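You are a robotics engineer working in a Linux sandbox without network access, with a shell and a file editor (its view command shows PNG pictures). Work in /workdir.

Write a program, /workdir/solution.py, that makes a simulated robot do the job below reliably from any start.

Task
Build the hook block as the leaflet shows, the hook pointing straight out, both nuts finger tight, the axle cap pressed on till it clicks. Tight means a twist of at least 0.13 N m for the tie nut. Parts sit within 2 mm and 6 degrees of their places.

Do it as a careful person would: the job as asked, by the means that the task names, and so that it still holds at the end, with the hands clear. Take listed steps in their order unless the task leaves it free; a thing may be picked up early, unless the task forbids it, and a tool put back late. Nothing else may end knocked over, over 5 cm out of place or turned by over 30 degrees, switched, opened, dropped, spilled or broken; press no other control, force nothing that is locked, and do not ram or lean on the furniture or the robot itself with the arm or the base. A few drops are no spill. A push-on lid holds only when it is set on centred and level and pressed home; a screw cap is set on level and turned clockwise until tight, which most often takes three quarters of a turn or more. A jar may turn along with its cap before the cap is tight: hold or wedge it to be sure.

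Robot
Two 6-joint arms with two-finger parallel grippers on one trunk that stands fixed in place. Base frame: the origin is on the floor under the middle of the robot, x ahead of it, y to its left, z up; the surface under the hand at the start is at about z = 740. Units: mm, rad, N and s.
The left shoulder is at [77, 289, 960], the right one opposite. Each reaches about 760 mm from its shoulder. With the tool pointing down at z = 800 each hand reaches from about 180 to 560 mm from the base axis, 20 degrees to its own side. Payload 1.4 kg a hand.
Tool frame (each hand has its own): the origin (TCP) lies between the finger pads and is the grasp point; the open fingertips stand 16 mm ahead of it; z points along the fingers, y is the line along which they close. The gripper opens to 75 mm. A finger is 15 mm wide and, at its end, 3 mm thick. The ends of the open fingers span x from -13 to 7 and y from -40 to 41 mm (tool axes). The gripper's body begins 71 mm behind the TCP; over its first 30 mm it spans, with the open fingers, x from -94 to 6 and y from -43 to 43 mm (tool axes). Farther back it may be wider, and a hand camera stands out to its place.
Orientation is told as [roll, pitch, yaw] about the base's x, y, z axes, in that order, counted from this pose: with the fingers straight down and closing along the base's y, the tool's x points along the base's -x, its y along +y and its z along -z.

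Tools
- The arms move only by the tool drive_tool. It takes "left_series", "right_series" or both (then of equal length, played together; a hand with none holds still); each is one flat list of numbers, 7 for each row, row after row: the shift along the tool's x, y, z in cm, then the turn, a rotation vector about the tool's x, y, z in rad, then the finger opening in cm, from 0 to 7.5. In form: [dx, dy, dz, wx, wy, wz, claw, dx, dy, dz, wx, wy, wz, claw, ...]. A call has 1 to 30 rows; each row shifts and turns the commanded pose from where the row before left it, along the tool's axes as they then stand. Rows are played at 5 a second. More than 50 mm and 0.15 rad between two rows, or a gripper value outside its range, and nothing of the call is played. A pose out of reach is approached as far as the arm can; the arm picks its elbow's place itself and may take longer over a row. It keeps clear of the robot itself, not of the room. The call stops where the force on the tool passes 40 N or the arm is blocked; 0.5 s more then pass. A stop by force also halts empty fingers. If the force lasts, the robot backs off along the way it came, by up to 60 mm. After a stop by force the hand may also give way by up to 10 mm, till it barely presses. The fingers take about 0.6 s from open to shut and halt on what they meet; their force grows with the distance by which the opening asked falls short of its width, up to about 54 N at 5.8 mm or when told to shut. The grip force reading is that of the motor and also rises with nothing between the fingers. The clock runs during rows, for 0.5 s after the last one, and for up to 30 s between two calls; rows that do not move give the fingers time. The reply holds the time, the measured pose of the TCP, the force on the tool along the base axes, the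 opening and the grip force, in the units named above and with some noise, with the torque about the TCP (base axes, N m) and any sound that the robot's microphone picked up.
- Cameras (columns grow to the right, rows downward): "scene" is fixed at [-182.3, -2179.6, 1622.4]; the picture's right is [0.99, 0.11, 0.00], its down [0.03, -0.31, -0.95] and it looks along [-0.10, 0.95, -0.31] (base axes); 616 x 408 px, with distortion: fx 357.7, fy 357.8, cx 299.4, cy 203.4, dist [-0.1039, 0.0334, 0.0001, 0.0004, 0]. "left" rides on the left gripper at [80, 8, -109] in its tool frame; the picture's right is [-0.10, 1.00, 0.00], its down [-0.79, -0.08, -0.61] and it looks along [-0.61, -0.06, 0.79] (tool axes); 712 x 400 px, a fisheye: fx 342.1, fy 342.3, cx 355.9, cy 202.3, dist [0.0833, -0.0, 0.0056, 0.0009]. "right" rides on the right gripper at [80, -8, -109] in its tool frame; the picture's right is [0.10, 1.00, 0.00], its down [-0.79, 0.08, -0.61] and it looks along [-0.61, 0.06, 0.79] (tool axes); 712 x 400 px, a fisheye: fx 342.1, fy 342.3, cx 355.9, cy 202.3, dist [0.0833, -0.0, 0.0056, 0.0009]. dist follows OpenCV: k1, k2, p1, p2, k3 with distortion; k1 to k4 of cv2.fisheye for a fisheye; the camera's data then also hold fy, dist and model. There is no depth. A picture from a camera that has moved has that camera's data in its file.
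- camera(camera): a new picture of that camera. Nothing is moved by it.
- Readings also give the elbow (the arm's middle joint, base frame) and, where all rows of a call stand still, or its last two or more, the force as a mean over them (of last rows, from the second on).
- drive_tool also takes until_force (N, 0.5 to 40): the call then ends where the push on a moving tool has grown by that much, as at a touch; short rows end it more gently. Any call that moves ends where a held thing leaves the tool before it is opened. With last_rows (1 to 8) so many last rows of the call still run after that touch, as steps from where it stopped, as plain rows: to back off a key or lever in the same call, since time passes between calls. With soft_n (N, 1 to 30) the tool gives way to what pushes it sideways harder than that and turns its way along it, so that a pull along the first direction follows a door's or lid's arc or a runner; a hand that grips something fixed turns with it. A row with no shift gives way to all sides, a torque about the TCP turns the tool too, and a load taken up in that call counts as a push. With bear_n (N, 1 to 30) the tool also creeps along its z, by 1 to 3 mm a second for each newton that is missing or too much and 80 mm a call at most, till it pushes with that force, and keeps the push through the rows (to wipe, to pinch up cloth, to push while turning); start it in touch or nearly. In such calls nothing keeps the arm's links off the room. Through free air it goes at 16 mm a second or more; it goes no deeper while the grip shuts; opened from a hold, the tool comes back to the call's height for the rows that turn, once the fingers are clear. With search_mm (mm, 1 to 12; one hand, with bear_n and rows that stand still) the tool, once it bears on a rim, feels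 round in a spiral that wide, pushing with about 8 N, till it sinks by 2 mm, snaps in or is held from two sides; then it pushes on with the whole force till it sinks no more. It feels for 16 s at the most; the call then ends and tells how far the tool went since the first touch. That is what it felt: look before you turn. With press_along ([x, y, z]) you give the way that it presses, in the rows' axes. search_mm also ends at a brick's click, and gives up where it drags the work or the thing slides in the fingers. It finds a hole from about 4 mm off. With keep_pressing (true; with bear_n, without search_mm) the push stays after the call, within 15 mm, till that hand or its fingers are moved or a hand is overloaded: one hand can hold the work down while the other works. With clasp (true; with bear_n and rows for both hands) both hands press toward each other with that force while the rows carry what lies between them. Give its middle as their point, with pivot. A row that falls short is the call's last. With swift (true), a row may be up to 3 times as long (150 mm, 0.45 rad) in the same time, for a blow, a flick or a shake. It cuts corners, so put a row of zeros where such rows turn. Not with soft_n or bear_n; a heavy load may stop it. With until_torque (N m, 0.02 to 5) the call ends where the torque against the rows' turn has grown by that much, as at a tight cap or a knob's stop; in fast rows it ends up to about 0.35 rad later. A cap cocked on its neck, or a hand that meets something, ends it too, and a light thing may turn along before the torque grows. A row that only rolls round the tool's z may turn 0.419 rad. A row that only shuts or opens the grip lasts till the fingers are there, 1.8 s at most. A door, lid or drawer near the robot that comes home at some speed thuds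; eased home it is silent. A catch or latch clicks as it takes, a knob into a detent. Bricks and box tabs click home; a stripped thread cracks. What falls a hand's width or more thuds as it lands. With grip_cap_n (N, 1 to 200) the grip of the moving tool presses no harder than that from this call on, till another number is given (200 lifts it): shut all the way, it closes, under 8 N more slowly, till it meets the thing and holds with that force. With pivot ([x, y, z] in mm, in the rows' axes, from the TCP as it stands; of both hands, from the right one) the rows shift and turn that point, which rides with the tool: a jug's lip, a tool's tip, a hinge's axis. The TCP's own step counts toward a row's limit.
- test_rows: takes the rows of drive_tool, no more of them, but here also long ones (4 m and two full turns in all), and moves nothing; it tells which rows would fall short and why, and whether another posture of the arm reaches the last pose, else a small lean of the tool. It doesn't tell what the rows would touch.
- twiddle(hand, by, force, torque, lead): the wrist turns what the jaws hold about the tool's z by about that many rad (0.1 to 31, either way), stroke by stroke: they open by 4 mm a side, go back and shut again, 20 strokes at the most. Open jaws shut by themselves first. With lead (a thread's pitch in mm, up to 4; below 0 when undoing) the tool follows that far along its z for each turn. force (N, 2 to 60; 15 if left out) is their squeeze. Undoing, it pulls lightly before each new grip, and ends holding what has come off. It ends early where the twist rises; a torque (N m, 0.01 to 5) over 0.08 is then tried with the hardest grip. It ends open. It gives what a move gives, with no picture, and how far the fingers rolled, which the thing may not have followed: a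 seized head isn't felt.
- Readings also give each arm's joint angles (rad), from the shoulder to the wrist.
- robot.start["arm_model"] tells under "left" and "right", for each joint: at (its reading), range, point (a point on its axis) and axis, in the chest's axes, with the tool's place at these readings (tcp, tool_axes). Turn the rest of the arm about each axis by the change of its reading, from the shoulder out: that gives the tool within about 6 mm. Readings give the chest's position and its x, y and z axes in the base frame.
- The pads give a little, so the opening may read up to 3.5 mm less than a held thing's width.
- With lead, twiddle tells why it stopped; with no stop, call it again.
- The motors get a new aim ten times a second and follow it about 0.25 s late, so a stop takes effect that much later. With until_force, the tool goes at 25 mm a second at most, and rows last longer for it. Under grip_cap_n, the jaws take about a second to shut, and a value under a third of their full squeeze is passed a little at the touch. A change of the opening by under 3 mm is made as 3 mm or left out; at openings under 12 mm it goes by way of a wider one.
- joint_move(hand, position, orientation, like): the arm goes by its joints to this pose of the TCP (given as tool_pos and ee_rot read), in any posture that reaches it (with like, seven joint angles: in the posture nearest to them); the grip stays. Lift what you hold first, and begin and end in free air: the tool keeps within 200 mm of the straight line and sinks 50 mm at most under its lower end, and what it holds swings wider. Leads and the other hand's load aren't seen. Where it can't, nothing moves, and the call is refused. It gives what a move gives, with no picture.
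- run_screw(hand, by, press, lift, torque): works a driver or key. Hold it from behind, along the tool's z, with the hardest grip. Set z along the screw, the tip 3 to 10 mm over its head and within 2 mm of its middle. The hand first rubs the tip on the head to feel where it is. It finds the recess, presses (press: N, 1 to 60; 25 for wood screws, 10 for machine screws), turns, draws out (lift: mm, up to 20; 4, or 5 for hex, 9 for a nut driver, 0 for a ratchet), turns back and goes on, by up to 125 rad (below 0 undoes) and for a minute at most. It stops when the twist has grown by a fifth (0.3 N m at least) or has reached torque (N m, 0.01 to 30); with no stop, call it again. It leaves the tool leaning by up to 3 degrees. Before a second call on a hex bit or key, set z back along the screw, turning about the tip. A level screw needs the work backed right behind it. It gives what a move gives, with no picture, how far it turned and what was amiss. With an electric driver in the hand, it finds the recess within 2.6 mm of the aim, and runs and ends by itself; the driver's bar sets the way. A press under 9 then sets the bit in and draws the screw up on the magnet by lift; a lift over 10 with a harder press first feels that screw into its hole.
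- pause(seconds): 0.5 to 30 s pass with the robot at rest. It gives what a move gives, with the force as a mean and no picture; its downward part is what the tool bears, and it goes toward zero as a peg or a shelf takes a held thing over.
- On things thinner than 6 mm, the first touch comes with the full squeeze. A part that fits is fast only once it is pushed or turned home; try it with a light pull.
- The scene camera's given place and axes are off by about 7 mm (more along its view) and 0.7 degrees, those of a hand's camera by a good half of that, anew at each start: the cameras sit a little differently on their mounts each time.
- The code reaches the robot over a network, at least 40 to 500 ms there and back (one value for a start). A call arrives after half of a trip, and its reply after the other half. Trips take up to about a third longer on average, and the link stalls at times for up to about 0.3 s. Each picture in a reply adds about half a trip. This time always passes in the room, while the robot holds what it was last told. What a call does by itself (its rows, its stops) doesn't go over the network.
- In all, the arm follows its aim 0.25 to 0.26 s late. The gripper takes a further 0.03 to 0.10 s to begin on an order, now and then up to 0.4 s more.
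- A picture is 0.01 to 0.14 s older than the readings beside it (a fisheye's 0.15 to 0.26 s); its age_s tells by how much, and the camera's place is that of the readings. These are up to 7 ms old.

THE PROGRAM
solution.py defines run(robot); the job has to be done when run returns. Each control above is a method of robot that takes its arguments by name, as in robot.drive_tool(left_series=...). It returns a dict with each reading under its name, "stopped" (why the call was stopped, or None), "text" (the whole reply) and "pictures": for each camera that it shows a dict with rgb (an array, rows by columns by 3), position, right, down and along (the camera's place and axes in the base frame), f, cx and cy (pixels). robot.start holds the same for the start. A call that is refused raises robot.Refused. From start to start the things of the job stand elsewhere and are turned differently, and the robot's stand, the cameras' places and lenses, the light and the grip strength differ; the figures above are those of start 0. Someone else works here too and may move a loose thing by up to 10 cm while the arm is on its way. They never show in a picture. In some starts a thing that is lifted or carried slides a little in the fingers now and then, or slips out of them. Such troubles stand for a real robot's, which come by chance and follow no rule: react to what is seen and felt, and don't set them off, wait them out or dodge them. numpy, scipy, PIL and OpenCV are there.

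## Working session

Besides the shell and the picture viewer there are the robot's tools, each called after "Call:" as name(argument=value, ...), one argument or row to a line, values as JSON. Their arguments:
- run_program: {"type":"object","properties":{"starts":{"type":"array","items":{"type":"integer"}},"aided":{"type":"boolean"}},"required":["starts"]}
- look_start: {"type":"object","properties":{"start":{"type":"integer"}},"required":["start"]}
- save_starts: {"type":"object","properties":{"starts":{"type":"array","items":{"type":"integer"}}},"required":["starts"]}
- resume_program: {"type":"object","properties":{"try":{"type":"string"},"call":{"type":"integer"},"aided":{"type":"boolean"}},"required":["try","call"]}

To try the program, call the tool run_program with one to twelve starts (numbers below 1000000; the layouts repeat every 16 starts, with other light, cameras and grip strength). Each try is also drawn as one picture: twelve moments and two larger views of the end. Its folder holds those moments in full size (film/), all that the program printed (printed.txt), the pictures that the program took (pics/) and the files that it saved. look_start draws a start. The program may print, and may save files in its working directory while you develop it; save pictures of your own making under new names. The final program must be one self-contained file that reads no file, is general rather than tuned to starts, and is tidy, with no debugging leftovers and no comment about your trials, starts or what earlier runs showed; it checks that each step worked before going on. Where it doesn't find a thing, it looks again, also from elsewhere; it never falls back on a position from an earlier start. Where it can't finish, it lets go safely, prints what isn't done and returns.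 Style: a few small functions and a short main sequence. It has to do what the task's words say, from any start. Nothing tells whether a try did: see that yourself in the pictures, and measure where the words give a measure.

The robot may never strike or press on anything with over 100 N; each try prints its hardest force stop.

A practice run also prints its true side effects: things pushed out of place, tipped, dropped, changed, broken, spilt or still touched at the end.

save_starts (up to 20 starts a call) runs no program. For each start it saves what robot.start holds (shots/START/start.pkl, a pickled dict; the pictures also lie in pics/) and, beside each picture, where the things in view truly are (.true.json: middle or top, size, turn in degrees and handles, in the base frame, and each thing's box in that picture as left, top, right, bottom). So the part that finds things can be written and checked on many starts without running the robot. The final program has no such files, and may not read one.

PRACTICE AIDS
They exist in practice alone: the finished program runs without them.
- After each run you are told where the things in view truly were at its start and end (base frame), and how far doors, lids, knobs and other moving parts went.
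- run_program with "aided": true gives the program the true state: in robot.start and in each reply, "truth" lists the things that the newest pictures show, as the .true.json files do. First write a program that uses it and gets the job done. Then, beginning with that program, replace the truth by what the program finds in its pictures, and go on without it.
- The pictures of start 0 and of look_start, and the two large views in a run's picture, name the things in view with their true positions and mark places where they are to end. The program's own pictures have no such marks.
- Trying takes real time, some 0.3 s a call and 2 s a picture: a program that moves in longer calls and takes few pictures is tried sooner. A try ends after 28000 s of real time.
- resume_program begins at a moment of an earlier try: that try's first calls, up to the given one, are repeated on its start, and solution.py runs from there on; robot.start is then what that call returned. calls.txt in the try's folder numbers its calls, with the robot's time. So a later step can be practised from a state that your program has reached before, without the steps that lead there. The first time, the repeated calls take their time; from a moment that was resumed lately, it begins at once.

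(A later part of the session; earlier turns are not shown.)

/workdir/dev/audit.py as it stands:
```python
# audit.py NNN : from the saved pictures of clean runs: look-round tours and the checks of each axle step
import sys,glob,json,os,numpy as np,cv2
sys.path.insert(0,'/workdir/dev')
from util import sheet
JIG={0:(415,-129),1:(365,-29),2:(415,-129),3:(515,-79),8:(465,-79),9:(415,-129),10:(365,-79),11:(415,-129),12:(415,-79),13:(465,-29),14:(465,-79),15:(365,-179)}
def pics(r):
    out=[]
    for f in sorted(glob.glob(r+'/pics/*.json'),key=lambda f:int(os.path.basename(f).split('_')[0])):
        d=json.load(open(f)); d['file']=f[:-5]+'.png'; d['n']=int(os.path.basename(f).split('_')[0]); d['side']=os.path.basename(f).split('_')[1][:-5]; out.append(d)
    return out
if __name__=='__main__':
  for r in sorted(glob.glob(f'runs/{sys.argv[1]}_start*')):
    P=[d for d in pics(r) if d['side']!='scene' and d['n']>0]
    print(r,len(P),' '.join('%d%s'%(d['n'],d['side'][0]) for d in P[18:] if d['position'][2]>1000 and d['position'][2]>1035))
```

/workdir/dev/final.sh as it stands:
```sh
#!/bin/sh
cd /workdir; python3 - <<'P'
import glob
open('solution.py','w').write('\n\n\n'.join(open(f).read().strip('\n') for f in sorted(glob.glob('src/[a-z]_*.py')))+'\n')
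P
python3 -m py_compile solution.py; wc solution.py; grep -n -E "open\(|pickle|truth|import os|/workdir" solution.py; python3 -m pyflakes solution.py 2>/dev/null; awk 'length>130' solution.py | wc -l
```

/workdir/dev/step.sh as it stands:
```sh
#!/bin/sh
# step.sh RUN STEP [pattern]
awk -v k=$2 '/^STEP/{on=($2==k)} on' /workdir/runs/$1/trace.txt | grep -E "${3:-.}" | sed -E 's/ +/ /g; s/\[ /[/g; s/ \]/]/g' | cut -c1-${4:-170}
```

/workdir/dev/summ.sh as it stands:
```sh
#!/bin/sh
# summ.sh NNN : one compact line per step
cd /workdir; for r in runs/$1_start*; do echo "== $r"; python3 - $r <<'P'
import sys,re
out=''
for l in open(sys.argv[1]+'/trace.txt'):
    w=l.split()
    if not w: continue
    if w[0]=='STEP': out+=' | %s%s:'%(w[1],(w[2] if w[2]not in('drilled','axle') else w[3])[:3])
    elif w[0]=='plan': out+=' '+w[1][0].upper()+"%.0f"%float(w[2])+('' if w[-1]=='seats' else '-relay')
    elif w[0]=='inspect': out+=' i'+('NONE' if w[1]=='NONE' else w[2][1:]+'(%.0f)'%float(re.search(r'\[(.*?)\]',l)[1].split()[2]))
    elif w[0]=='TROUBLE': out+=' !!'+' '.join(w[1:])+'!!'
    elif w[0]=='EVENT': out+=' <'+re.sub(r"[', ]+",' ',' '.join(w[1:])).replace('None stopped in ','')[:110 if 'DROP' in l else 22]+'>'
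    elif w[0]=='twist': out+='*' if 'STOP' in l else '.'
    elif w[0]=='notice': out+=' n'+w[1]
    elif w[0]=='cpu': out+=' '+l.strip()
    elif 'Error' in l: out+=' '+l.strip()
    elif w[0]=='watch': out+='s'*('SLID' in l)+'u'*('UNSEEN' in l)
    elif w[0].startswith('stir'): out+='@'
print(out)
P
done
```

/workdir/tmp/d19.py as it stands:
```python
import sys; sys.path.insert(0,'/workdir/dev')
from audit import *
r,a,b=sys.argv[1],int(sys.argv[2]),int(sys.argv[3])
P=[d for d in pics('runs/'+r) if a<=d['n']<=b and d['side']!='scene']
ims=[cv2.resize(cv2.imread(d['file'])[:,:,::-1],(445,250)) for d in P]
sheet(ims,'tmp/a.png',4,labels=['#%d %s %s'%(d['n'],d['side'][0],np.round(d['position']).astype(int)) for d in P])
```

Call:
run_program(
  starts=[278,279,1047,1050,1014,1044,1038,1017,1059,1022],
  aided=true,
)

```text
start 278: the program ran to its end; ended at 1070 s after 514 calls; force stops 0; side effects: none; picture: runs/065_start278/film.png
truly, at the start (base frame, mm): sheave washer middle [354.0, 355.0, 741.0], turned -52.0 degrees; rope sheave middle [219.0, 190.0, 748.0], turned 85.0 degrees; sheave washer middle [445.0, 22.0, 741.0], turned -22.0 degrees; sheave bush middle [554.0, 96.0, 748.0], turned 113.0 degrees; rope sheave middle [332.0, 253.0, 748.0], turned -88.0 degrees; sheave washer middle [293.0, 100.0, 741.0], turned -78.0 degrees; spacer tube middle [308.0, 176.0, 761.0], turned -110.0 degrees; spacer tube middle [321.0, -257.0, 761.0], turned -145.0 degrees; crosshead with hook middle [488.0, -104.0, 759.0], turned 130.0 degrees; drilled cheek middle [465.0, -381.0, 760.0], turned -105.0 degrees; tie nut middle [467.0, -209.0, 746.0], turned 55.0 degrees; tie nut middle [269.0, -114.0, 746.0], turned 6.0 degrees; axle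 cap middle [221.0, -263.0, 746.0], turned 93.0 degrees; studded cheek middle [365.0, -79.0, 786.0], turned -90.0 degrees; long washer rest middle [450.0, 190.0, 748.0], turned -90.0 degrees; hook rest middle [350.0, -340.0, 748.0], turned -90.0 degrees
truly, at the end (base frame, mm): sheave washer middle [365.0, -55.0, 795.0], turned 142.0 degrees; rope sheave middle [365.0, -55.0, 786.0], turned 169.0 degrees; rope sheave middle [364.0, -55.0, 767.0], turned 13.0 degrees; spacer tube middle [365.0, -1.0, 777.0], turned -21.0 degrees; spacer tube middle [365.0, -109.0, 777.0], turned -115.0 degrees; crosshead with hook middle [364.0, -188.0, 777.0], turned -90.0 degrees; drilled cheek middle [365.0, -79.0, 802.0], turned -90.0 degrees; tie nut middle [365.0, -109.0, 822.0], turned -90.0 degrees; tie nut middle [365.0, -1.0, 822.0], turned -150.0 degrees; axle cap middle [365.0, -55.0, 813.0], turned 153.0 degrees; hook rest middle [350.0, -340.0, 748.0], turned -90.0 degrees; cheek rest middle [465.0, -381.0, 748.0], turned -105.0 degrees; long washer rest middle [450.0, 190.0, 748.0], turned -90.0 degrees
DONE

start 279: the program ran to its end; ended at 1119 s after 497 calls; force stops 0; side effects: none; picture: runs/065_start279/film.png
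truly, at the start (base frame, mm): sheave washer middle [610.0, 240.0, 741.0], turned 12.0 degrees; sheave bush middle [574.0, 162.0, 748.0], turned -151.0 degrees; rope sheave middle [384.0, 186.0, 748.0], turned 56.0 degrees; sheave washer middle [326.0, 56.0, 741.0], turned 15.0 degrees; sheave bush middle [294.0, -84.0, 748.0], turned 121.0 degrees; rope sheave middle [468.0, 416.0, 748.0], turned -97.0 degrees; sheave washer middle [547.0, 310.0, 745.0], turned 35.0 degrees; spacer tube middle [273.0, 48.0, 761.0], turned -95.0 degrees; spacer tube middle [252.0, -319.0, 761.0], turned -81.0 degrees; crosshead with hook middle [332.0, -301.0, 759.0], turned 101.0 degrees; drilled cheek middle [527.0, -358.0, 760.0], turned -103.0 degrees; tie nut middle [483.0, -78.0, 746.0], turned -19.0 degrees; tie nut middle [540.0, -76.0, 746.0], turned 73.0 degrees; axle cap middle [245.0, -167.0, 746.0], turned 74.0 degrees; studded cheek middle [415.0, -29.0, 786.0], turned -90.0 degrees; long washer rest middle [498.0, 244.0, 748.0], turned -97.0 degrees
truly, at the end (base frame, mm): sheave washer middle [414.0, -5.0, 796.0], turned -46.0 degrees; rope sheave middle [414.0, -5.0, 767.0], turned -2.0 degrees; rope sheave middle [415.0, -5.0, 786.0], turned -155.0 degrees; spacer tube middle [415.0, -59.0, 777.0], turned -110.0 degrees; spacer tube middle [414.0, 49.0, 777.0], turned 158.0 degrees; crosshead with hook middle [413.0, -138.0, 777.0], turned -90.0 degrees; drilled cheek middle [415.0, -29.0, 802.0], turned -90.0 degrees; tie nut middle [415.0, 49.0, 822.0], turned 29.0 degrees; tie nut middle [415.0, -59.0, 822.0], turned 91.0 degrees; axle cap middle [415.0, -5.0, 813.0], turned -49.0 degrees; hook rest middle [400.0, -290.0, 748.0], turned -90.0 degrees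; cheek rest middle [527.0, -358.0, 748.0], turned -103.0 degrees; long washer rest middle [498.0, 244.0, 748.0], turned -97.0 degrees
DONE

start 1047: the program ran to its end; ended at 1179 s after 577 calls; force stops 0; side effects: none; picture: runs/065_start1047/film.png
truly, at the start (base frame, mm): sheave washer middle [610.0, 240.0, 741.0], turned 12.0 degrees; sheave bush middle [574.0, 162.0, 748.0], turned -151.0 degrees; rope sheave middle [384.0, 186.0, 748.0], turned 56.0 degrees; sheave washer middle [326.0, 56.0, 741.0], turned 15.0 degrees; sheave bush middle [294.0, -84.0, 748.0], turned 121.0 degrees; rope sheave middle [468.0, 416.0, 748.0], turned -97.0 degrees; sheave washer middle [547.0, 310.0, 745.0], turned 35.0 degrees; spacer tube middle [273.0, 48.0, 761.0], turned -95.0 degrees; spacer tube middle [252.0, -319.0, 761.0], turned -81.0 degrees; crosshead with hook middle [332.0, -301.0, 759.0], turned 101.0 degrees; drilled cheek middle [527.0, -358.0, 760.0], turned -103.0 degrees; tie nut middle [483.0, -78.0, 746.0], turned -19.0 degrees; tie nut middle [540.0, -76.0, 746.0], turned 73.0 degrees; axle cap middle [245.0, -167.0, 746.0], turned 74.0 degrees; studded cheek middle [415.0, -29.0, 786.0], turned -90.0 degrees; long washer rest middle [498.0, 244.0, 748.0], turned -97.0 degrees
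truly, at the end (base frame, mm): sheave washer middle [415.0, -5.0, 795.0], turned -76.0 degrees; rope sheave middle [416.0, -5.0, 767.0], turned 26.0 degrees; rope sheave middle [416.0, -5.0, 786.0], turned -154.0 degrees; spacer tube middle [415.0, -59.0, 777.0], turned -110.0 degrees; spacer tube middle [416.0, 50.0, 777.0], turned 158.0 degrees; crosshead with hook middle [414.0, -138.0, 777.0], turned -90.0 degrees; drilled cheek middle [416.0, -29.0, 802.0], turned -90.0 degrees; tie nut middle [415.0, 49.0, 822.0], turned 31.0 degrees; tie nut middle [415.0, -59.0, 822.0], turned 91.0 degrees; axle cap middle [415.0, -5.0, 813.0], turned -47.0 degrees; hook rest middle [400.0, -290.0, 748.0], turned -90.0 degrees; cheek rest middle [527.0, -358.0, 748.0], turned -103.0 degrees; long washer rest middle [498.0, 244.0, 748.0], turned -97.0 degrees
DONE

start 1050: the program ran to its end; ended at 1023 s after 518 calls; force stops 0; side effects: none; picture: runs/065_start1050/film.png
truly, at the start (base frame, mm): sheave washer middle [279.0, 228.0, 741.0], turned 1.0 degrees; sheave bush middle [497.0, -32.0, 748.0], turned 50.0 degrees; rope sheave middle [325.0, 189.0, 748.0], turned -102.0 degrees; sheave washer middle [289.0, -66.0, 741.0], turned -151.0 degrees; sheave bush middle [267.0, 281.0, 748.0], turned 117.0 degrees; rope sheave middle [567.0, 207.0, 748.0], turned 46.0 degrees; sheave washer middle [532.0, 207.0, 757.0], turned -47.0 degrees; spacer tube middle [231.0, -127.0, 761.0], turned 173.0 degrees; spacer tube middle [480.0, 35.0, 761.0], turned -86.0 degrees; crosshead with hook middle [307.0, -362.0, 777.0], turned 103.0 degrees; drilled cheek middle [444.0, -374.0, 760.0], turned -81.0 degrees; tie nut middle [460.0, -205.0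, 746.0], turned -150.0 degrees; tie nut middle [224.0, -201.0, 746.0], turned 154.0 degrees; axle cap middle [277.0, -141.0, 746.0], turned 7.0 degrees; studded cheek middle [365.0, -79.0, 786.0], turned -90.0 degrees; long washer rest middle [450.0, 190.0, 748.0], turned -90.0 degrees
truly, at the end (base frame, mm): rope sheave middle [365.0, -55.0, 767.0], turned 18.0 degrees; sheave washer middle [365.0, -55.0, 795.0], turned 145.0 degrees; rope sheave middle [365.0, -55.0, 786.0], turned -2.0 degrees; spacer tube middle [365.0, -1.0, 777.0], turned -148.0 degrees; spacer tube middle [365.0, -109.0, 777.0], turned -145.0 degrees; crosshead with hook middle [364.0, -188.0, 777.0], turned -90.0 degrees; drilled cheek middle [365.0, -79.0, 802.0], turned -90.0 degrees; tie nut middle [365.0, -109.0, 822.0], turned -150.0 degrees; tie nut middle [365.0, -1.0, 822.0], turned 89.0 degrees; axle cap middle [365.0, -55.0, 813.0], turned -176.0 degrees; hook rest middle [326.0, -352.0, 748.0], turned -100.0 degrees; cheek rest middle [444.0, -374.0, 748.0], turned -81.0 degrees; long washer rest middle [450.0, 190.0, 748.0], turned -90.0 degrees
DONE

start 1014: the program ran to its end; ended at 1363 s after 656 calls; force stops 0; side effects: hb nut1 on the floor; picture: runs/065_start1014/film.png
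truly, at the start (base frame, mm): sheave washer middle [354.0, 355.0, 741.0], turned -52.0 degrees; sheave bush middle [481.0, 2.0, 748.0], turned -167.0 degrees; rope sheave middle [219.0, 190.0, 748.0], turned 85.0 degrees; sheave washer middle [445.0, 22.0, 741.0], turned -22.0 degrees; sheave bush middle [554.0, 96.0, 748.0], turned 113.0 degrees; rope sheave middle [332.0, 253.0, 748.0], turned -88.0 degrees; sheave washer middle [293.0, 100.0, 741.0], turned -78.0 degrees; spacer tube middle [308.0, 176.0, 761.0], turned -110.0 degrees; spacer tube middle [321.0, -257.0, 761.0], turned -145.0 degrees; crosshead with hook middle [488.0, -104.0, 759.0], turned 130.0 degrees; drilled cheek middle [465.0, -381.0, 760.0], turned -105.0 degrees; tie nut middle [467.0, -209.0, 746.0], turned 55.0 degrees; tie nut middle [269.0, -114.0, 746.0], turned 6.0 degrees; axle cap middle [221.0, -263.0, 746.0], turned 93.0 degrees; studded cheek middle [365.0, -79.0, 786.0], turned -90.0 degrees; long washer rest middle [450.0, 190.0, 748.0], turned -90.0 degrees
truly, at the end (base frame, mm): rope sheave middle [365.0, -55.0, 786.0], turned -26.0 degrees; rope sheave middle [365.0, -55.0, 767.0], turned 13.0 degrees; spacer tube middle [364.0, -110.0, 777.0], turned -81.0 degrees; crosshead with hook middle [363.0, -189.0, 777.0], turned -90.0 degrees; drilled cheek middle [365.0, -80.0, 802.0], turned -90.0 degrees; tie nut middle [365.0, -110.0, 822.0], turned -90.0 degrees; axle cap middle [221.0, -263.0, 746.0], turned 93.0 degrees; hook rest middle [350.0, -340.0, 748.0], turned -90.0 degrees; cheek rest middle [465.0, -381.0, 748.0], turned -105.0 degrees; long washer rest middle [450.0, 190.0, 748.0], turned -90.0 degrees
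FAILED Trouble('no nut was found')

start 1044: the program ran to its end; ended at 1498 s after 651 calls; force stops 0; side effects: none; picture: runs/065_start1044/film.png
truly, at the start (base frame, mm): sheave washer middle [336.0, 276.0, 741.0], turned -133.0 degrees; sheave bush middle [400.0, 235.0, 748.0], turned -17.0 degrees; rope sheave middle [446.0, 127.0, 748.0], turned -102.0 degrees; sheave washer middle [401.0, 294.0, 741.0], turned -146.0 degrees; sheave bush middle [571.0, -135.0, 748.0], turned -153.0 degrees; rope sheave middle [646.0, 216.0, 748.0], turned 18.0 degrees; sheave washer middle [306.0, 99.0, 741.0], turned 22.0 degrees; spacer tube middle [653.0, 3.0, 761.0], turned -16.0 degrees; spacer tube middle [366.0, -356.0, 761.0], turned 133.0 degrees; crosshead with hook middle [360.0, -215.0, 761.0], turned 79.0 degrees; drilled cheek middle [551.0, -408.0, 760.0], turned -93.0 degrees; tie nut middle [356.0, -61.0, 746.0], turned -29.0 degrees; tie nut middle [310.0, -227.0, 746.0], turned 80.0 degrees; axle cap middle [623.0, -207.0, 746.0], turned 126.0 degrees; hook rest middle [450.0, -340.0, 748.0], turned -90.0 degrees; cheek rest middle [551.0, -408.0, 748.0], turned -93.0 degrees
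truly, at the end (base frame, mm): sheave washer middle [465.0, -55.0, 795.0], turned -102.0 degrees; rope sheave middle [465.0, -55.0, 767.0], turned -121.0 degrees; rope sheave middle [465.0, -55.0, 786.0], turned -5.0 degrees; spacer tube middle [465.0, -1.0, 777.0], turned 31.0 degrees; spacer tube middle [465.0, -109.0, 777.0], turned 118.0 degrees; crosshead with hook middle [464.0, -188.0, 777.0], turned -90.0 degrees; drilled cheek middle [465.0, -79.0, 802.0], turned -90.0 degrees; tie nut middle [465.0, -1.0, 822.0], turned -30.0 degrees; tie nut middle [465.0, -109.0, 822.0], turned 150.0 degrees; axle cap middle [465.0, -55.0, 813.0], turned 170.0 degrees; hook rest middle [450.0, -340.0, 748.0], turned -90.0 degrees; cheek rest middle [551.0, -408.0, 748.0], turned -93.0 degrees
DONE

start 1038: the program ran to its end; ended at 1295 s after 618 calls; force stops 0; side effects: none; picture: runs/065_start1038/film.png
truly, at the start (base frame, mm): sheave washer middle [365.0, 242.0, 757.0], turned 72.0 degrees; sheave bush middle [636.0, 106.0, 748.0], turned 165.0 degrees; rope sheave middle [598.0, -117.0, 748.0], turned -85.0 degrees; sheave washer middle [635.0, -23.0, 741.0], turned -88.0 degrees; sheave bush middle [363.0, -42.0, 748.0], turned 155.0 degrees; rope sheave middle [371.0, 257.0, 748.0], turned -60.0 degrees; sheave washer middle [452.0, 233.0, 741.0], turned -173.0 degrees; spacer tube middle [305.0, -377.0, 761.0], turned -120.0 degrees; spacer tube middle [289.0, -181.0, 761.0], turned 97.0 degrees; crosshead with hook middle [402.0, -256.0, 759.0], turned 166.0 degrees; drilled cheek middle [590.0, -310.0, 760.0], turned -95.0 degrees; tie nut middle [417.0, -430.0, 746.0], turned -41.0 degrees; tie nut middle [319.0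, -89.0, 746.0], turned -112.0 degrees; axle cap middle [367.0, -129.0, 746.0], turned 100.0 degrees; studded cheek middle [465.0, -79.0, 786.0], turned -90.0 degrees; hook rest middle [450.0, -340.0, 748.0], turned -90.0 degrees
truly, at the end (base frame, mm): sheave bush middle [465.0, -55.0, 786.0], turned 125.0 degrees; rope sheave middle [465.0, -55.0, 786.0], turned -69.0 degrees; sheave washer middle [466.0, -55.0, 795.0], turned -164.0 degrees; rope sheave middle [466.0, -55.0, 767.0], turned -62.0 degrees; sheave washer middle [465.0, -55.0, 776.0], turned 73.0 degrees; spacer tube middle [465.0, -109.0, 777.0], turned 47.0 degrees; spacer tube middle [466.0, -1.0, 777.0], turned -13.0 degrees; crosshead with hook middle [464.0, -188.0, 777.0], turned -90.0 degrees; drilled cheek middle [465.0, -79.0, 802.0], turned -90.0 degrees; tie nut middle [465.0, -109.0, 822.0], turned 150.0 degrees; tie nut middle [465.0, -1.0, 822.0], turned -150.0 degrees; axle cap middle [465.0, -55.0, 813.0], turned -80.0 degrees; hook rest middle [450.0, -340.0, 748.0], turned -90.0 degrees
DONE

start 1017: the program ran to its end; ended at 1086 s after 552 calls; force stops 0; side effects: none; picture: runs/065_start1017/film.png
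truly, at the start (base frame, mm): sheave washer middle [411.0, 282.0, 741.0], turned 149.0 degrees; sheave bush middle [498.0, 0.0, 748.0], turned 170.0 degrees; rope sheave middle [414.0, 117.0, 748.0], turned -3.0 degrees; sheave washer middle [308.0, -30.0, 741.0], turned -65.0 degrees; sheave bush middle [528.0, -130.0, 748.0], turned 126.0 degrees; rope sheave middle [353.0, 233.0, 748.0], turned -94.0 degrees; sheave washer middle [318.0, 300.0, 741.0], turned 141.0 degrees; spacer tube middle [404.0, 2.0, 761.0], turned 121.0 degrees; spacer tube middle [290.0, -156.0, 761.0], turned -23.0 degrees; crosshead with hook middle [283.0, -555.0, 759.0], turned -104.0 degrees; drilled cheek middle [540.0, -405.0, 760.0], turned -90.0 degrees; tie nut middle [276.0, -310.0, 746.0], turned -35.0 degrees; tie nut middle [471.0, -319.0, 746.0], turned -124.0 degrees; axle cap middle [310.0, -102.0, 746.0], turned 162.0 degrees; studded cheek middle [415.0, -129.0, 786.0], turned -90.0 degrees; hook rest middle [400.0, -390.0, 748.0], turned -90.0 degrees
truly, at the end (base frame, mm): rope sheave middle [415.0, -105.0, 767.0], turned -3.0 degrees; rope sheave middle [415.0, -106.0, 786.0], turned 57.0 degrees; sheave washer middle [415.0, -105.0, 795.0], turned -1.0 degrees; spacer tube middle [415.0, -159.0, 777.0], turned 76.0 degrees; spacer tube middle [415.0, -51.0, 777.0], turned -124.0 degrees; crosshead with hook middle [413.0, -238.0, 777.0], turned -90.0 degrees; drilled cheek middle [415.0, -130.0, 802.0], turned -90.0 degrees; tie nut middle [415.0, -51.0, 822.0], turned -150.0 degrees; tie nut middle [415.0, -159.0, 822.0], turned -90.0 degrees; axle cap middle [415.0, -105.0, 813.0], turned 178.0 degrees; hook rest middle [400.0, -390.0, 748.0], turned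 -90.0 degrees; cheek rest middle [540.0, -405.0, 748.0], turned -90.0 degrees; studded cheek middle [415.0, -129.0, 786.0], turned -90.0 degrees
DONE

start 1059: the program ran to its end; ended at 3700 s after 1532 calls; force stops 0; side effects: none; picture: runs/065_start1059/film.png
truly, at the start (base frame, mm): sheave washer middle [375.0, 250.0, 741.0], turned 113.0 degrees; sheave bush middle [413.0, -143.0, 748.0], turned 0.0 degrees; rope sheave middle [444.0, 117.0, 748.0], turned 72.0 degrees; sheave washer middle [432.0, 229.0, 741.0], turned 125.0 degrees; sheave bush middle [402.0, -24.0, 748.0], turned -58.0 degrees; rope sheave middle [470.0, 366.0, 748.0], turned -122.0 degrees; sheave washer middle [499.0, 129.0, 750.0], turned -2.0 degrees; spacer tube middle [624.0, -149.0, 761.0], turned -52.0 degrees; spacer tube middle [690.0, -96.0, 761.0], turned -98.0 degrees; crosshead with hook middle [398.0, -485.0, 759.0], turned 82.0 degrees; drilled cheek middle [634.0, -401.0, 760.0], turned -105.0 degrees; tie nut middle [597.0, -228.0, 746.0], turned -108.0 degrees; tie nut middle [418.0, -207.0, 746.0], turned 70.0 degrees; axle cap middle [415.0, -354.0, 746.0], turned -51.0 degrees; studded cheek middle [515.0, -79.0, 786.0], turned -90.0 degrees; long washer rest middle [600.0, 190.0, 748.0], turned -90.0 degrees
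truly, at the end (base frame, mm): rope sheave middle [515.0, -140.0, 771.0], turned 66.0 degrees; sheave washer middle [516.0, -138.0, 799.0], turned 134.0 degrees; rope sheave middle [516.0, -138.0, 790.0], turned -131.0 degrees; spacer tube middle [520.0, -86.0, 778.0], turned -59.0 degrees; crosshead with hook middle [590.0, -189.0, 759.0], turned -94.0 degrees; drilled cheek middle [355.0, -301.0, 744.0], turned 90.0 degrees; tie nut middle [743.0, -59.0, 746.0], turned -157.0 degrees; tie nut middle [418.0, -207.0, 746.0], turned 70.0 degrees; axle cap middle [415.0, -354.0, 746.0], turned -51.0 degrees; hook rest middle [500.0, -340.0, 748.0], turned -90.0 degrees
FAILED Trouble('the drilled cheek could not be put in its place')

start 1022: the program ran to its end; ended at 1375 s after 603 calls; force stops 0; side effects: none; picture: runs/065_start1022/film.png
truly, at the start (base frame, mm): sheave washer middle [365.0, 242.0, 757.0], turned 72.0 degrees; sheave bush middle [636.0, 106.0, 748.0], turned 165.0 degrees; rope sheave middle [598.0, -117.0, 748.0], turned -85.0 degrees; sheave washer middle [635.0, -23.0, 741.0], turned -88.0 degrees; sheave bush middle [363.0, -42.0, 748.0], turned 155.0 degrees; rope sheave middle [371.0, 257.0, 748.0], turned -60.0 degrees; sheave washer middle [452.0, 233.0, 741.0], turned -173.0 degrees; spacer tube middle [305.0, -377.0, 761.0], turned -120.0 degrees; spacer tube middle [289.0, -181.0, 761.0], turned 97.0 degrees; crosshead with hook middle [402.0, -256.0, 759.0], turned 166.0 degrees; drilled cheek middle [590.0, -310.0, 760.0], turned -95.0 degrees; tie nut middle [417.0, -430.0, 746.0], turned -41.0 degrees; tie nut middle [319.0, -89.0, 746.0], turned -112.0 degrees; axle cap middle [367.0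, -129.0, 746.0], turned 100.0 degrees; studded cheek middle [465.0, -79.0, 786.0], turned -90.0 degrees; hook rest middle [450.0, -340.0, 748.0], turned -90.0 degrees
truly, at the end (base frame, mm): sheave bush middle [465.0, -55.0, 786.0], turned 161.0 degrees; rope sheave middle [465.0, -55.0, 786.0], turned -68.0 degrees; sheave washer middle [465.0, -55.0, 795.0], turned -150.0 degrees; rope sheave middle [465.0, -55.0, 767.0], turned -43.0 degrees; sheave washer middle [465.0, -55.0, 776.0], turned 137.0 degrees; spacer tube middle [465.0, -109.0, 777.0], turned -147.0 degrees; spacer tube middle [465.0, -1.0, 777.0], turned -12.0 degrees; crosshead with hook middle [463.0, -188.0, 777.0], turned -90.0 degrees; drilled cheek middle [465.0, -79.0, 802.0], turned -90.0 degrees; tie nut middle [465.0, -109.0, 822.0], turned 150.0 degrees; tie nut middle [465.0, -1.0, 822.0], turned -151.0 degrees; axle cap middle [465.0, -55.0, 813.0], turned -80.0 degrees; hook rest middle [450.0, -340.0, 748.0], turned -90.0 degrees
DONE
```

```bash
cd /workdir; sh dev/final.sh; sh dev/summ.sh 065 | sed -E 's/ i\.[0-9]+\(-?[012]\)//g; s/ cpu.*//' | tr '|' '\n' | grep -E '==|DROP|!!|relay|@@' | cut -c1-700
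```

```text
 1748 11307 84263 solution.py
0
== runs/065_start1014
 5she: L6 <#221 row 17 (left hand> !!the arm was stopped on its way!! iNONE n6 R6@ 
 7spa: R5 <#322 thud stopped in r> !!the arm was stopped on its way!! iNONE n6 L6@ 
 8spa: R25-relay L12@@@ 
 12nut: R6 <#571 thud thud stopped> !!the arm was stopped on its way!! iNONE n6 n6 n6 n6 n6 n6 !!no nut was found!!
== runs/065_start1017
 6was: L7@@ 
== runs/065_start1022
 6was: R13@s@s !!the washer lies badly in the fingers!! R6@ 
 10che: R14-relay R5 !!the drilled cheek is no longer in its place!! n6 R7@ 
== runs/065_start1038
 0was: L7s@s@ !!the washer lies badly in the fingers!! R7@ 
 6was: R13@s@ !!the washer lies badly in the fingers!! R6@ 
 10che: R14-relay R5@ 
== runs/065_start1044
 0was: R6 !!the washer is no longer in its place!! n6 L7@ 
 2she: L8 <#135 row 6 (left hand)> !!the sheave left the fingers!! iNONE n6 L7s@ i.55(4) i.57(4) 
 8spa: R16-relay R6@ 
 9cro: R24-relay R15-relay R4 !!the crosshead is no longer in its place!! n6 R12s@ 
== runs/065_start1047
 2she: L6 !!the sheave is no longer in its place!! n6 L6@ 
 4bus: L7 <#187 row 5 (left hand)> !!the arm was stopped on its way!! iNONE n6 L27-relay R12 !!the bush lies badly in the fingers!! R6@ 
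== runs/065_start1050
 1bus: L6 !!the bush is no longer in its place!! n6 R4@ 
== runs/065_start1059
 3was: L9@@s@@@ !!the washer lies badly in the fingers!! R6@ 
 6was: L9@@@s 
 10che: R10 <#475 row 7 (right hand> !!the arm was stopped on its way!! iNONE n6 R21-relay R6@@s@@s@@s@@ !!the drilled cheek did not go on!! R9@@s@@s@@s@@ !!the drilled cheek did not go on!! R9@@s@@s@@s@@ !!the drilled cheek did not go on!! R13@@s@@s@@s@@ !!the drilled cheek did not go on!! R15@@s@@s@@s@@ !!the drilled cheek did not go on!! R16@@s@@s@@s@@ !!the drilled cheek did not go on!! R19@@s@@s@@s@@ !!the drilled cheek did not go on!! R21@@s@@s@@s@@ !!the drilled cheek did not go on!! R24@@s@@s@@s@@ !!the drilled cheek did not go on!! R26@@s@@s@@s@@ !!the drilled cheek did not go on!! !!the drilled cheek could not be put in its place!!
== runs/065_start278
== runs/065_start279
```

```bash
cd /workdir && sh dev/step.sh 065_start1059 10 | head -50 | cut -c1-200; python3 tmp/d19.py 065_start1059 490 560
```

```text
STEP 10 drilled cheek ['319680', '230868']
 plan right 10.2 at [-0. -40. 16.] tilts 0.40 0.40 goal [0. 0. 68.] seats
 locate #463 [-0.1 -39.9 12.2] true-est [119.1 -282.1 3.8] tilt 0/0
 locate #465 [-0.4 -39.9 10.8] true-est [119.4 -282.1 5.2] tilt 0/0
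 press3 #471 tip [-1.2 -36. 9.9] load [-1.3 -33. -18.] F [5.4, 0.8, 5.2] w 74.9 
 jaws0 #472 tip [-1. -36.1 9.5] load [-1.2 -33.1 -18.4] F [-3.8, -1.1, 3.9] w 53.6 
 took #473 0.07 off [-0. -0. -0. -1. 0. -2.7] w 53.6 true-est [121. -281.1 5.2] tilt 0/0
EVENT #475 None stopped in row 7 (right hand): the held thing left the tool; the comma
TROUBLE the arm was stopped on its way
 inspect NONE
 notice 6 [(118.0, -320.0, 16.0, 0.33, 'true-est [3. 87.7 -0.] tilt 0/0')]
 plan right 20.6 at [118. -320. 16.] tilts 0.23 0.00 goal [-160. -220. 0.] RELAY
 locate #496 [117.5 -320.2 16.7] true-est [3.6 88.3 -0.7] tilt 0/0
 locate #498 [117.2 -320.3 15.6] true-est [3.8 88.3 0.4] tilt 0/0
 jaws0 #504 tip [119.1 -319.5 12.7] load [119.3 -316.4 15.4] F [-5.3, 1.7, 0.7] w 53.4 
 took #505 0.40 off [0.4 -0.7 -0.9 -2.3 0.3 -0.1] w 53.4 true-est [-5.6 91.8 22.2] tilt 2/13
 press3 #509 tip [-159.5 -218.5 5.3] load [-159.5 -219.9 5.3] F [-1.0, -0.6, 2.5] w 53.4 
 jaws74 #510 tip [-159.8 -218.8 5.2] load [-159.8 -220.2 5.2] F [0.2, 0.3, 0.9] w 74.5 
 plan right 5.8 at [-160. -220. 0.] tilts 0.00 0.00 goal [0. 0. 58.] seats
 locate #513 [-160.1 -220.7 1.5] true-est [2.2 88.7 -1.5] tilt 0/0
 locate #515 [-160.1 -221.2 1.7] true-est [2.1 89.2 -1.7] tilt 0/0
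 press3 #521 tip [-159.9 -219.3 0.4] load [-159.9 -220.7 0.4] F [-3.7, -1.5, 5.9] w 74.3 
 jaws0 #522 tip [-160.3 -219.8 0.1] load [-160.3 -221.2 0.1] F [-3.1, 1.2, 7.0] w 53.8 
 took #523 0.70 off [-0.6 -0.3 0. -0.3 0.2 -0.2] w 53.8 true-est [0.2 86.5 24.7] tilt 1/1
 watch #526 jig 0.20 [0. 0. 0.] at [31.2 -84.3 99.6] lean [-0.7 0.6] moved [-1 0 0 0 0 0] true-est [1.8 90.2 0.4] tilt 1/1
 watch #528 jig 0.32 [0. 0. 0.] at [-42.6 74.7 102.4] lean [-1.1 0.2] moved [-1 0 0 0 0 0] true-est [2.7 89.3 0.6] tilt 1/1
 watch #530 jig 0.67 [0. -0. 0.7] at [-0.8 -1.4 101.4] lean [-0.2 0.2] moved [-2 0 0 0 0 0] true-est [2.8 88.3 -0.4] tilt 2/0
 watch #535 jig 0.73 [-0.5 0.3 0.] at [0.4 0.3 85.1] lean [0. -0.1] moved [-2 0 0 0 0 0] true-est [2.6 89.8 -0.1] tilt 3/0
 stir0.7 #536 tip [1. 2.5 84.1] load [1.3 0.7 84.2] F [5.7, 3.1, 0.7] w 53.8 
 shift[0 0 -4] #537 tip [0.7 3.4 83.4] load [0.9 1.6 83.5] F [2.6, 1.0, 3.9] w 53.8 
 watch #538 jig 0.66 [0.2 -0.1 1.2] at [1.3 1.6 84.6] lean [-0.3 -0.7] moved [-2 0 0 0 0 0] true-est [2.7 88.4 0.4] tilt 3/1
 stir1.3 #539 tip [0.6 4. 84.5] load [0.9 2.2 84.7] F [4.7, 0.1, 4.6] w 53.8 
 shift[0 0 -2] #540 tip [0.6 4.1 84.1] load [0.9 2.3 84.3] F [-6.5, -2.6, 3.3] w 53.8 
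 watch #541 jig 0.72 [0.4 -0.2 1.1] at [1.5 2.3 85.2] lean [-0.3 -0.9] moved [-2 0 0 0 0 0] true-est [2.6 88.8 -0.2] tilt 2/1
 watch #544 jig 0.66 [-0.2 0.1 -0.2] at [0.8 -1. 104.3] lean [-1.1 0.7] moved [-3 -1 0 -1 0 2] SLID true-est [2.3 89.9 0.7] tilt 3/1
 watch #549 jig 0.75 [-0.6 0.4 -0.4] at [-0.3 -0.2 86.1] lean [0.2 0.1] moved [-3 -1 0 -1 0 2] true-est [2.3 91.2 0.9] tilt 4/0
 stir0.7 #550 tip [-0.6 3.1 85.2] load [-0.1 -0. 83.4] F [-2.9, -0.5, -2.3] w 53.8 
 shift[0 0 -4] #551 tip [-0.6 3.3 84.5] load [-0.2 0.2 82.7] F [-1.4, -0.4, 2.6] w 53.8 
 watch #552 jig 0.73 [0. 0.1 0.7] at [0. 0.3 83.3] lean [-0.5 -0.2] moved [-3 -1 0 -1 0 2] true-est [3. 90.7 1.7] tilt 4/1
 stir1.3 #553 tip [-0.7 4. 85.2] load [-0.2 0.9 83.4] F [-5.5, -2.0, 0.8] w 53.8 
 shift[0 0 -2] #554 tip [-0.8 4.6 84.6] load [-0.3 1.5 82.8] F [-5.4, -3.2, 3.1] w 53.8 
 watch #555 jig 0.73 [0.2 -0.1 0.8] at [0.2 1.5 83.5] lean [-0.4 -0.5] moved [-3 -1 0 -1 0 2] true-est [2.9 89.6 1.5] tilt 4/1
 watch #558 jig 0.79 [0.3 -0.1 -0.3] at [0.5 -1.2 103.] lean [-0.5 0.5] moved [-3 -1 0 -2 0 2] SLID true-est [3.5 90.1 1.] tilt 4/1
 watch #563 jig 0.80 [-0.3 0.2 -0.5] at [-0.5 0.8 85.3] lean [0.2 0.1] moved [-3 -1 0 -2 0 2] true-est [2.5 91.2 0.7] tilt 4/0
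 stir0.7 #564 tip [0.3 4.1 85.3] load [0.8 0.8 83.1] F [6.8, 2.4, 0.2] w 53.8 
 shift[0 0 -4] #565 tip [-0.3 5.7 84.5] load [0.2 2.4 82.3] F [7.4, 2.4, 4.6] w 53.8 
 watch #566 jig 0.68 [0.4 -0.2 1.1] at [0.8 2.3 83.3] lean [0.1 -0.6] moved [-3 -1 0 -2 0 2] true-est [3.2 89.8 1.7] tilt 4/1
 stir1.3 #567 tip [0.4 5.6 85.2] load [0.9 2.3 83.1] F [-6.9, -2.8, 1.4] w 53.8 
 shift[0 0 -2] #568 tip [0.3 6.1 85.] load [0.7 2.8 82.9] F [5.6, 1.5, 5.7] w 53.8 
 watch #569 jig 0.68 [0. 0. 0.5] at [0.8 2.8 83.2] lean [-0.1 -0.6] moved [-3 -2 0 -2 0 2] true-est [3.2 89.2 1.8] tilt 4/1
```

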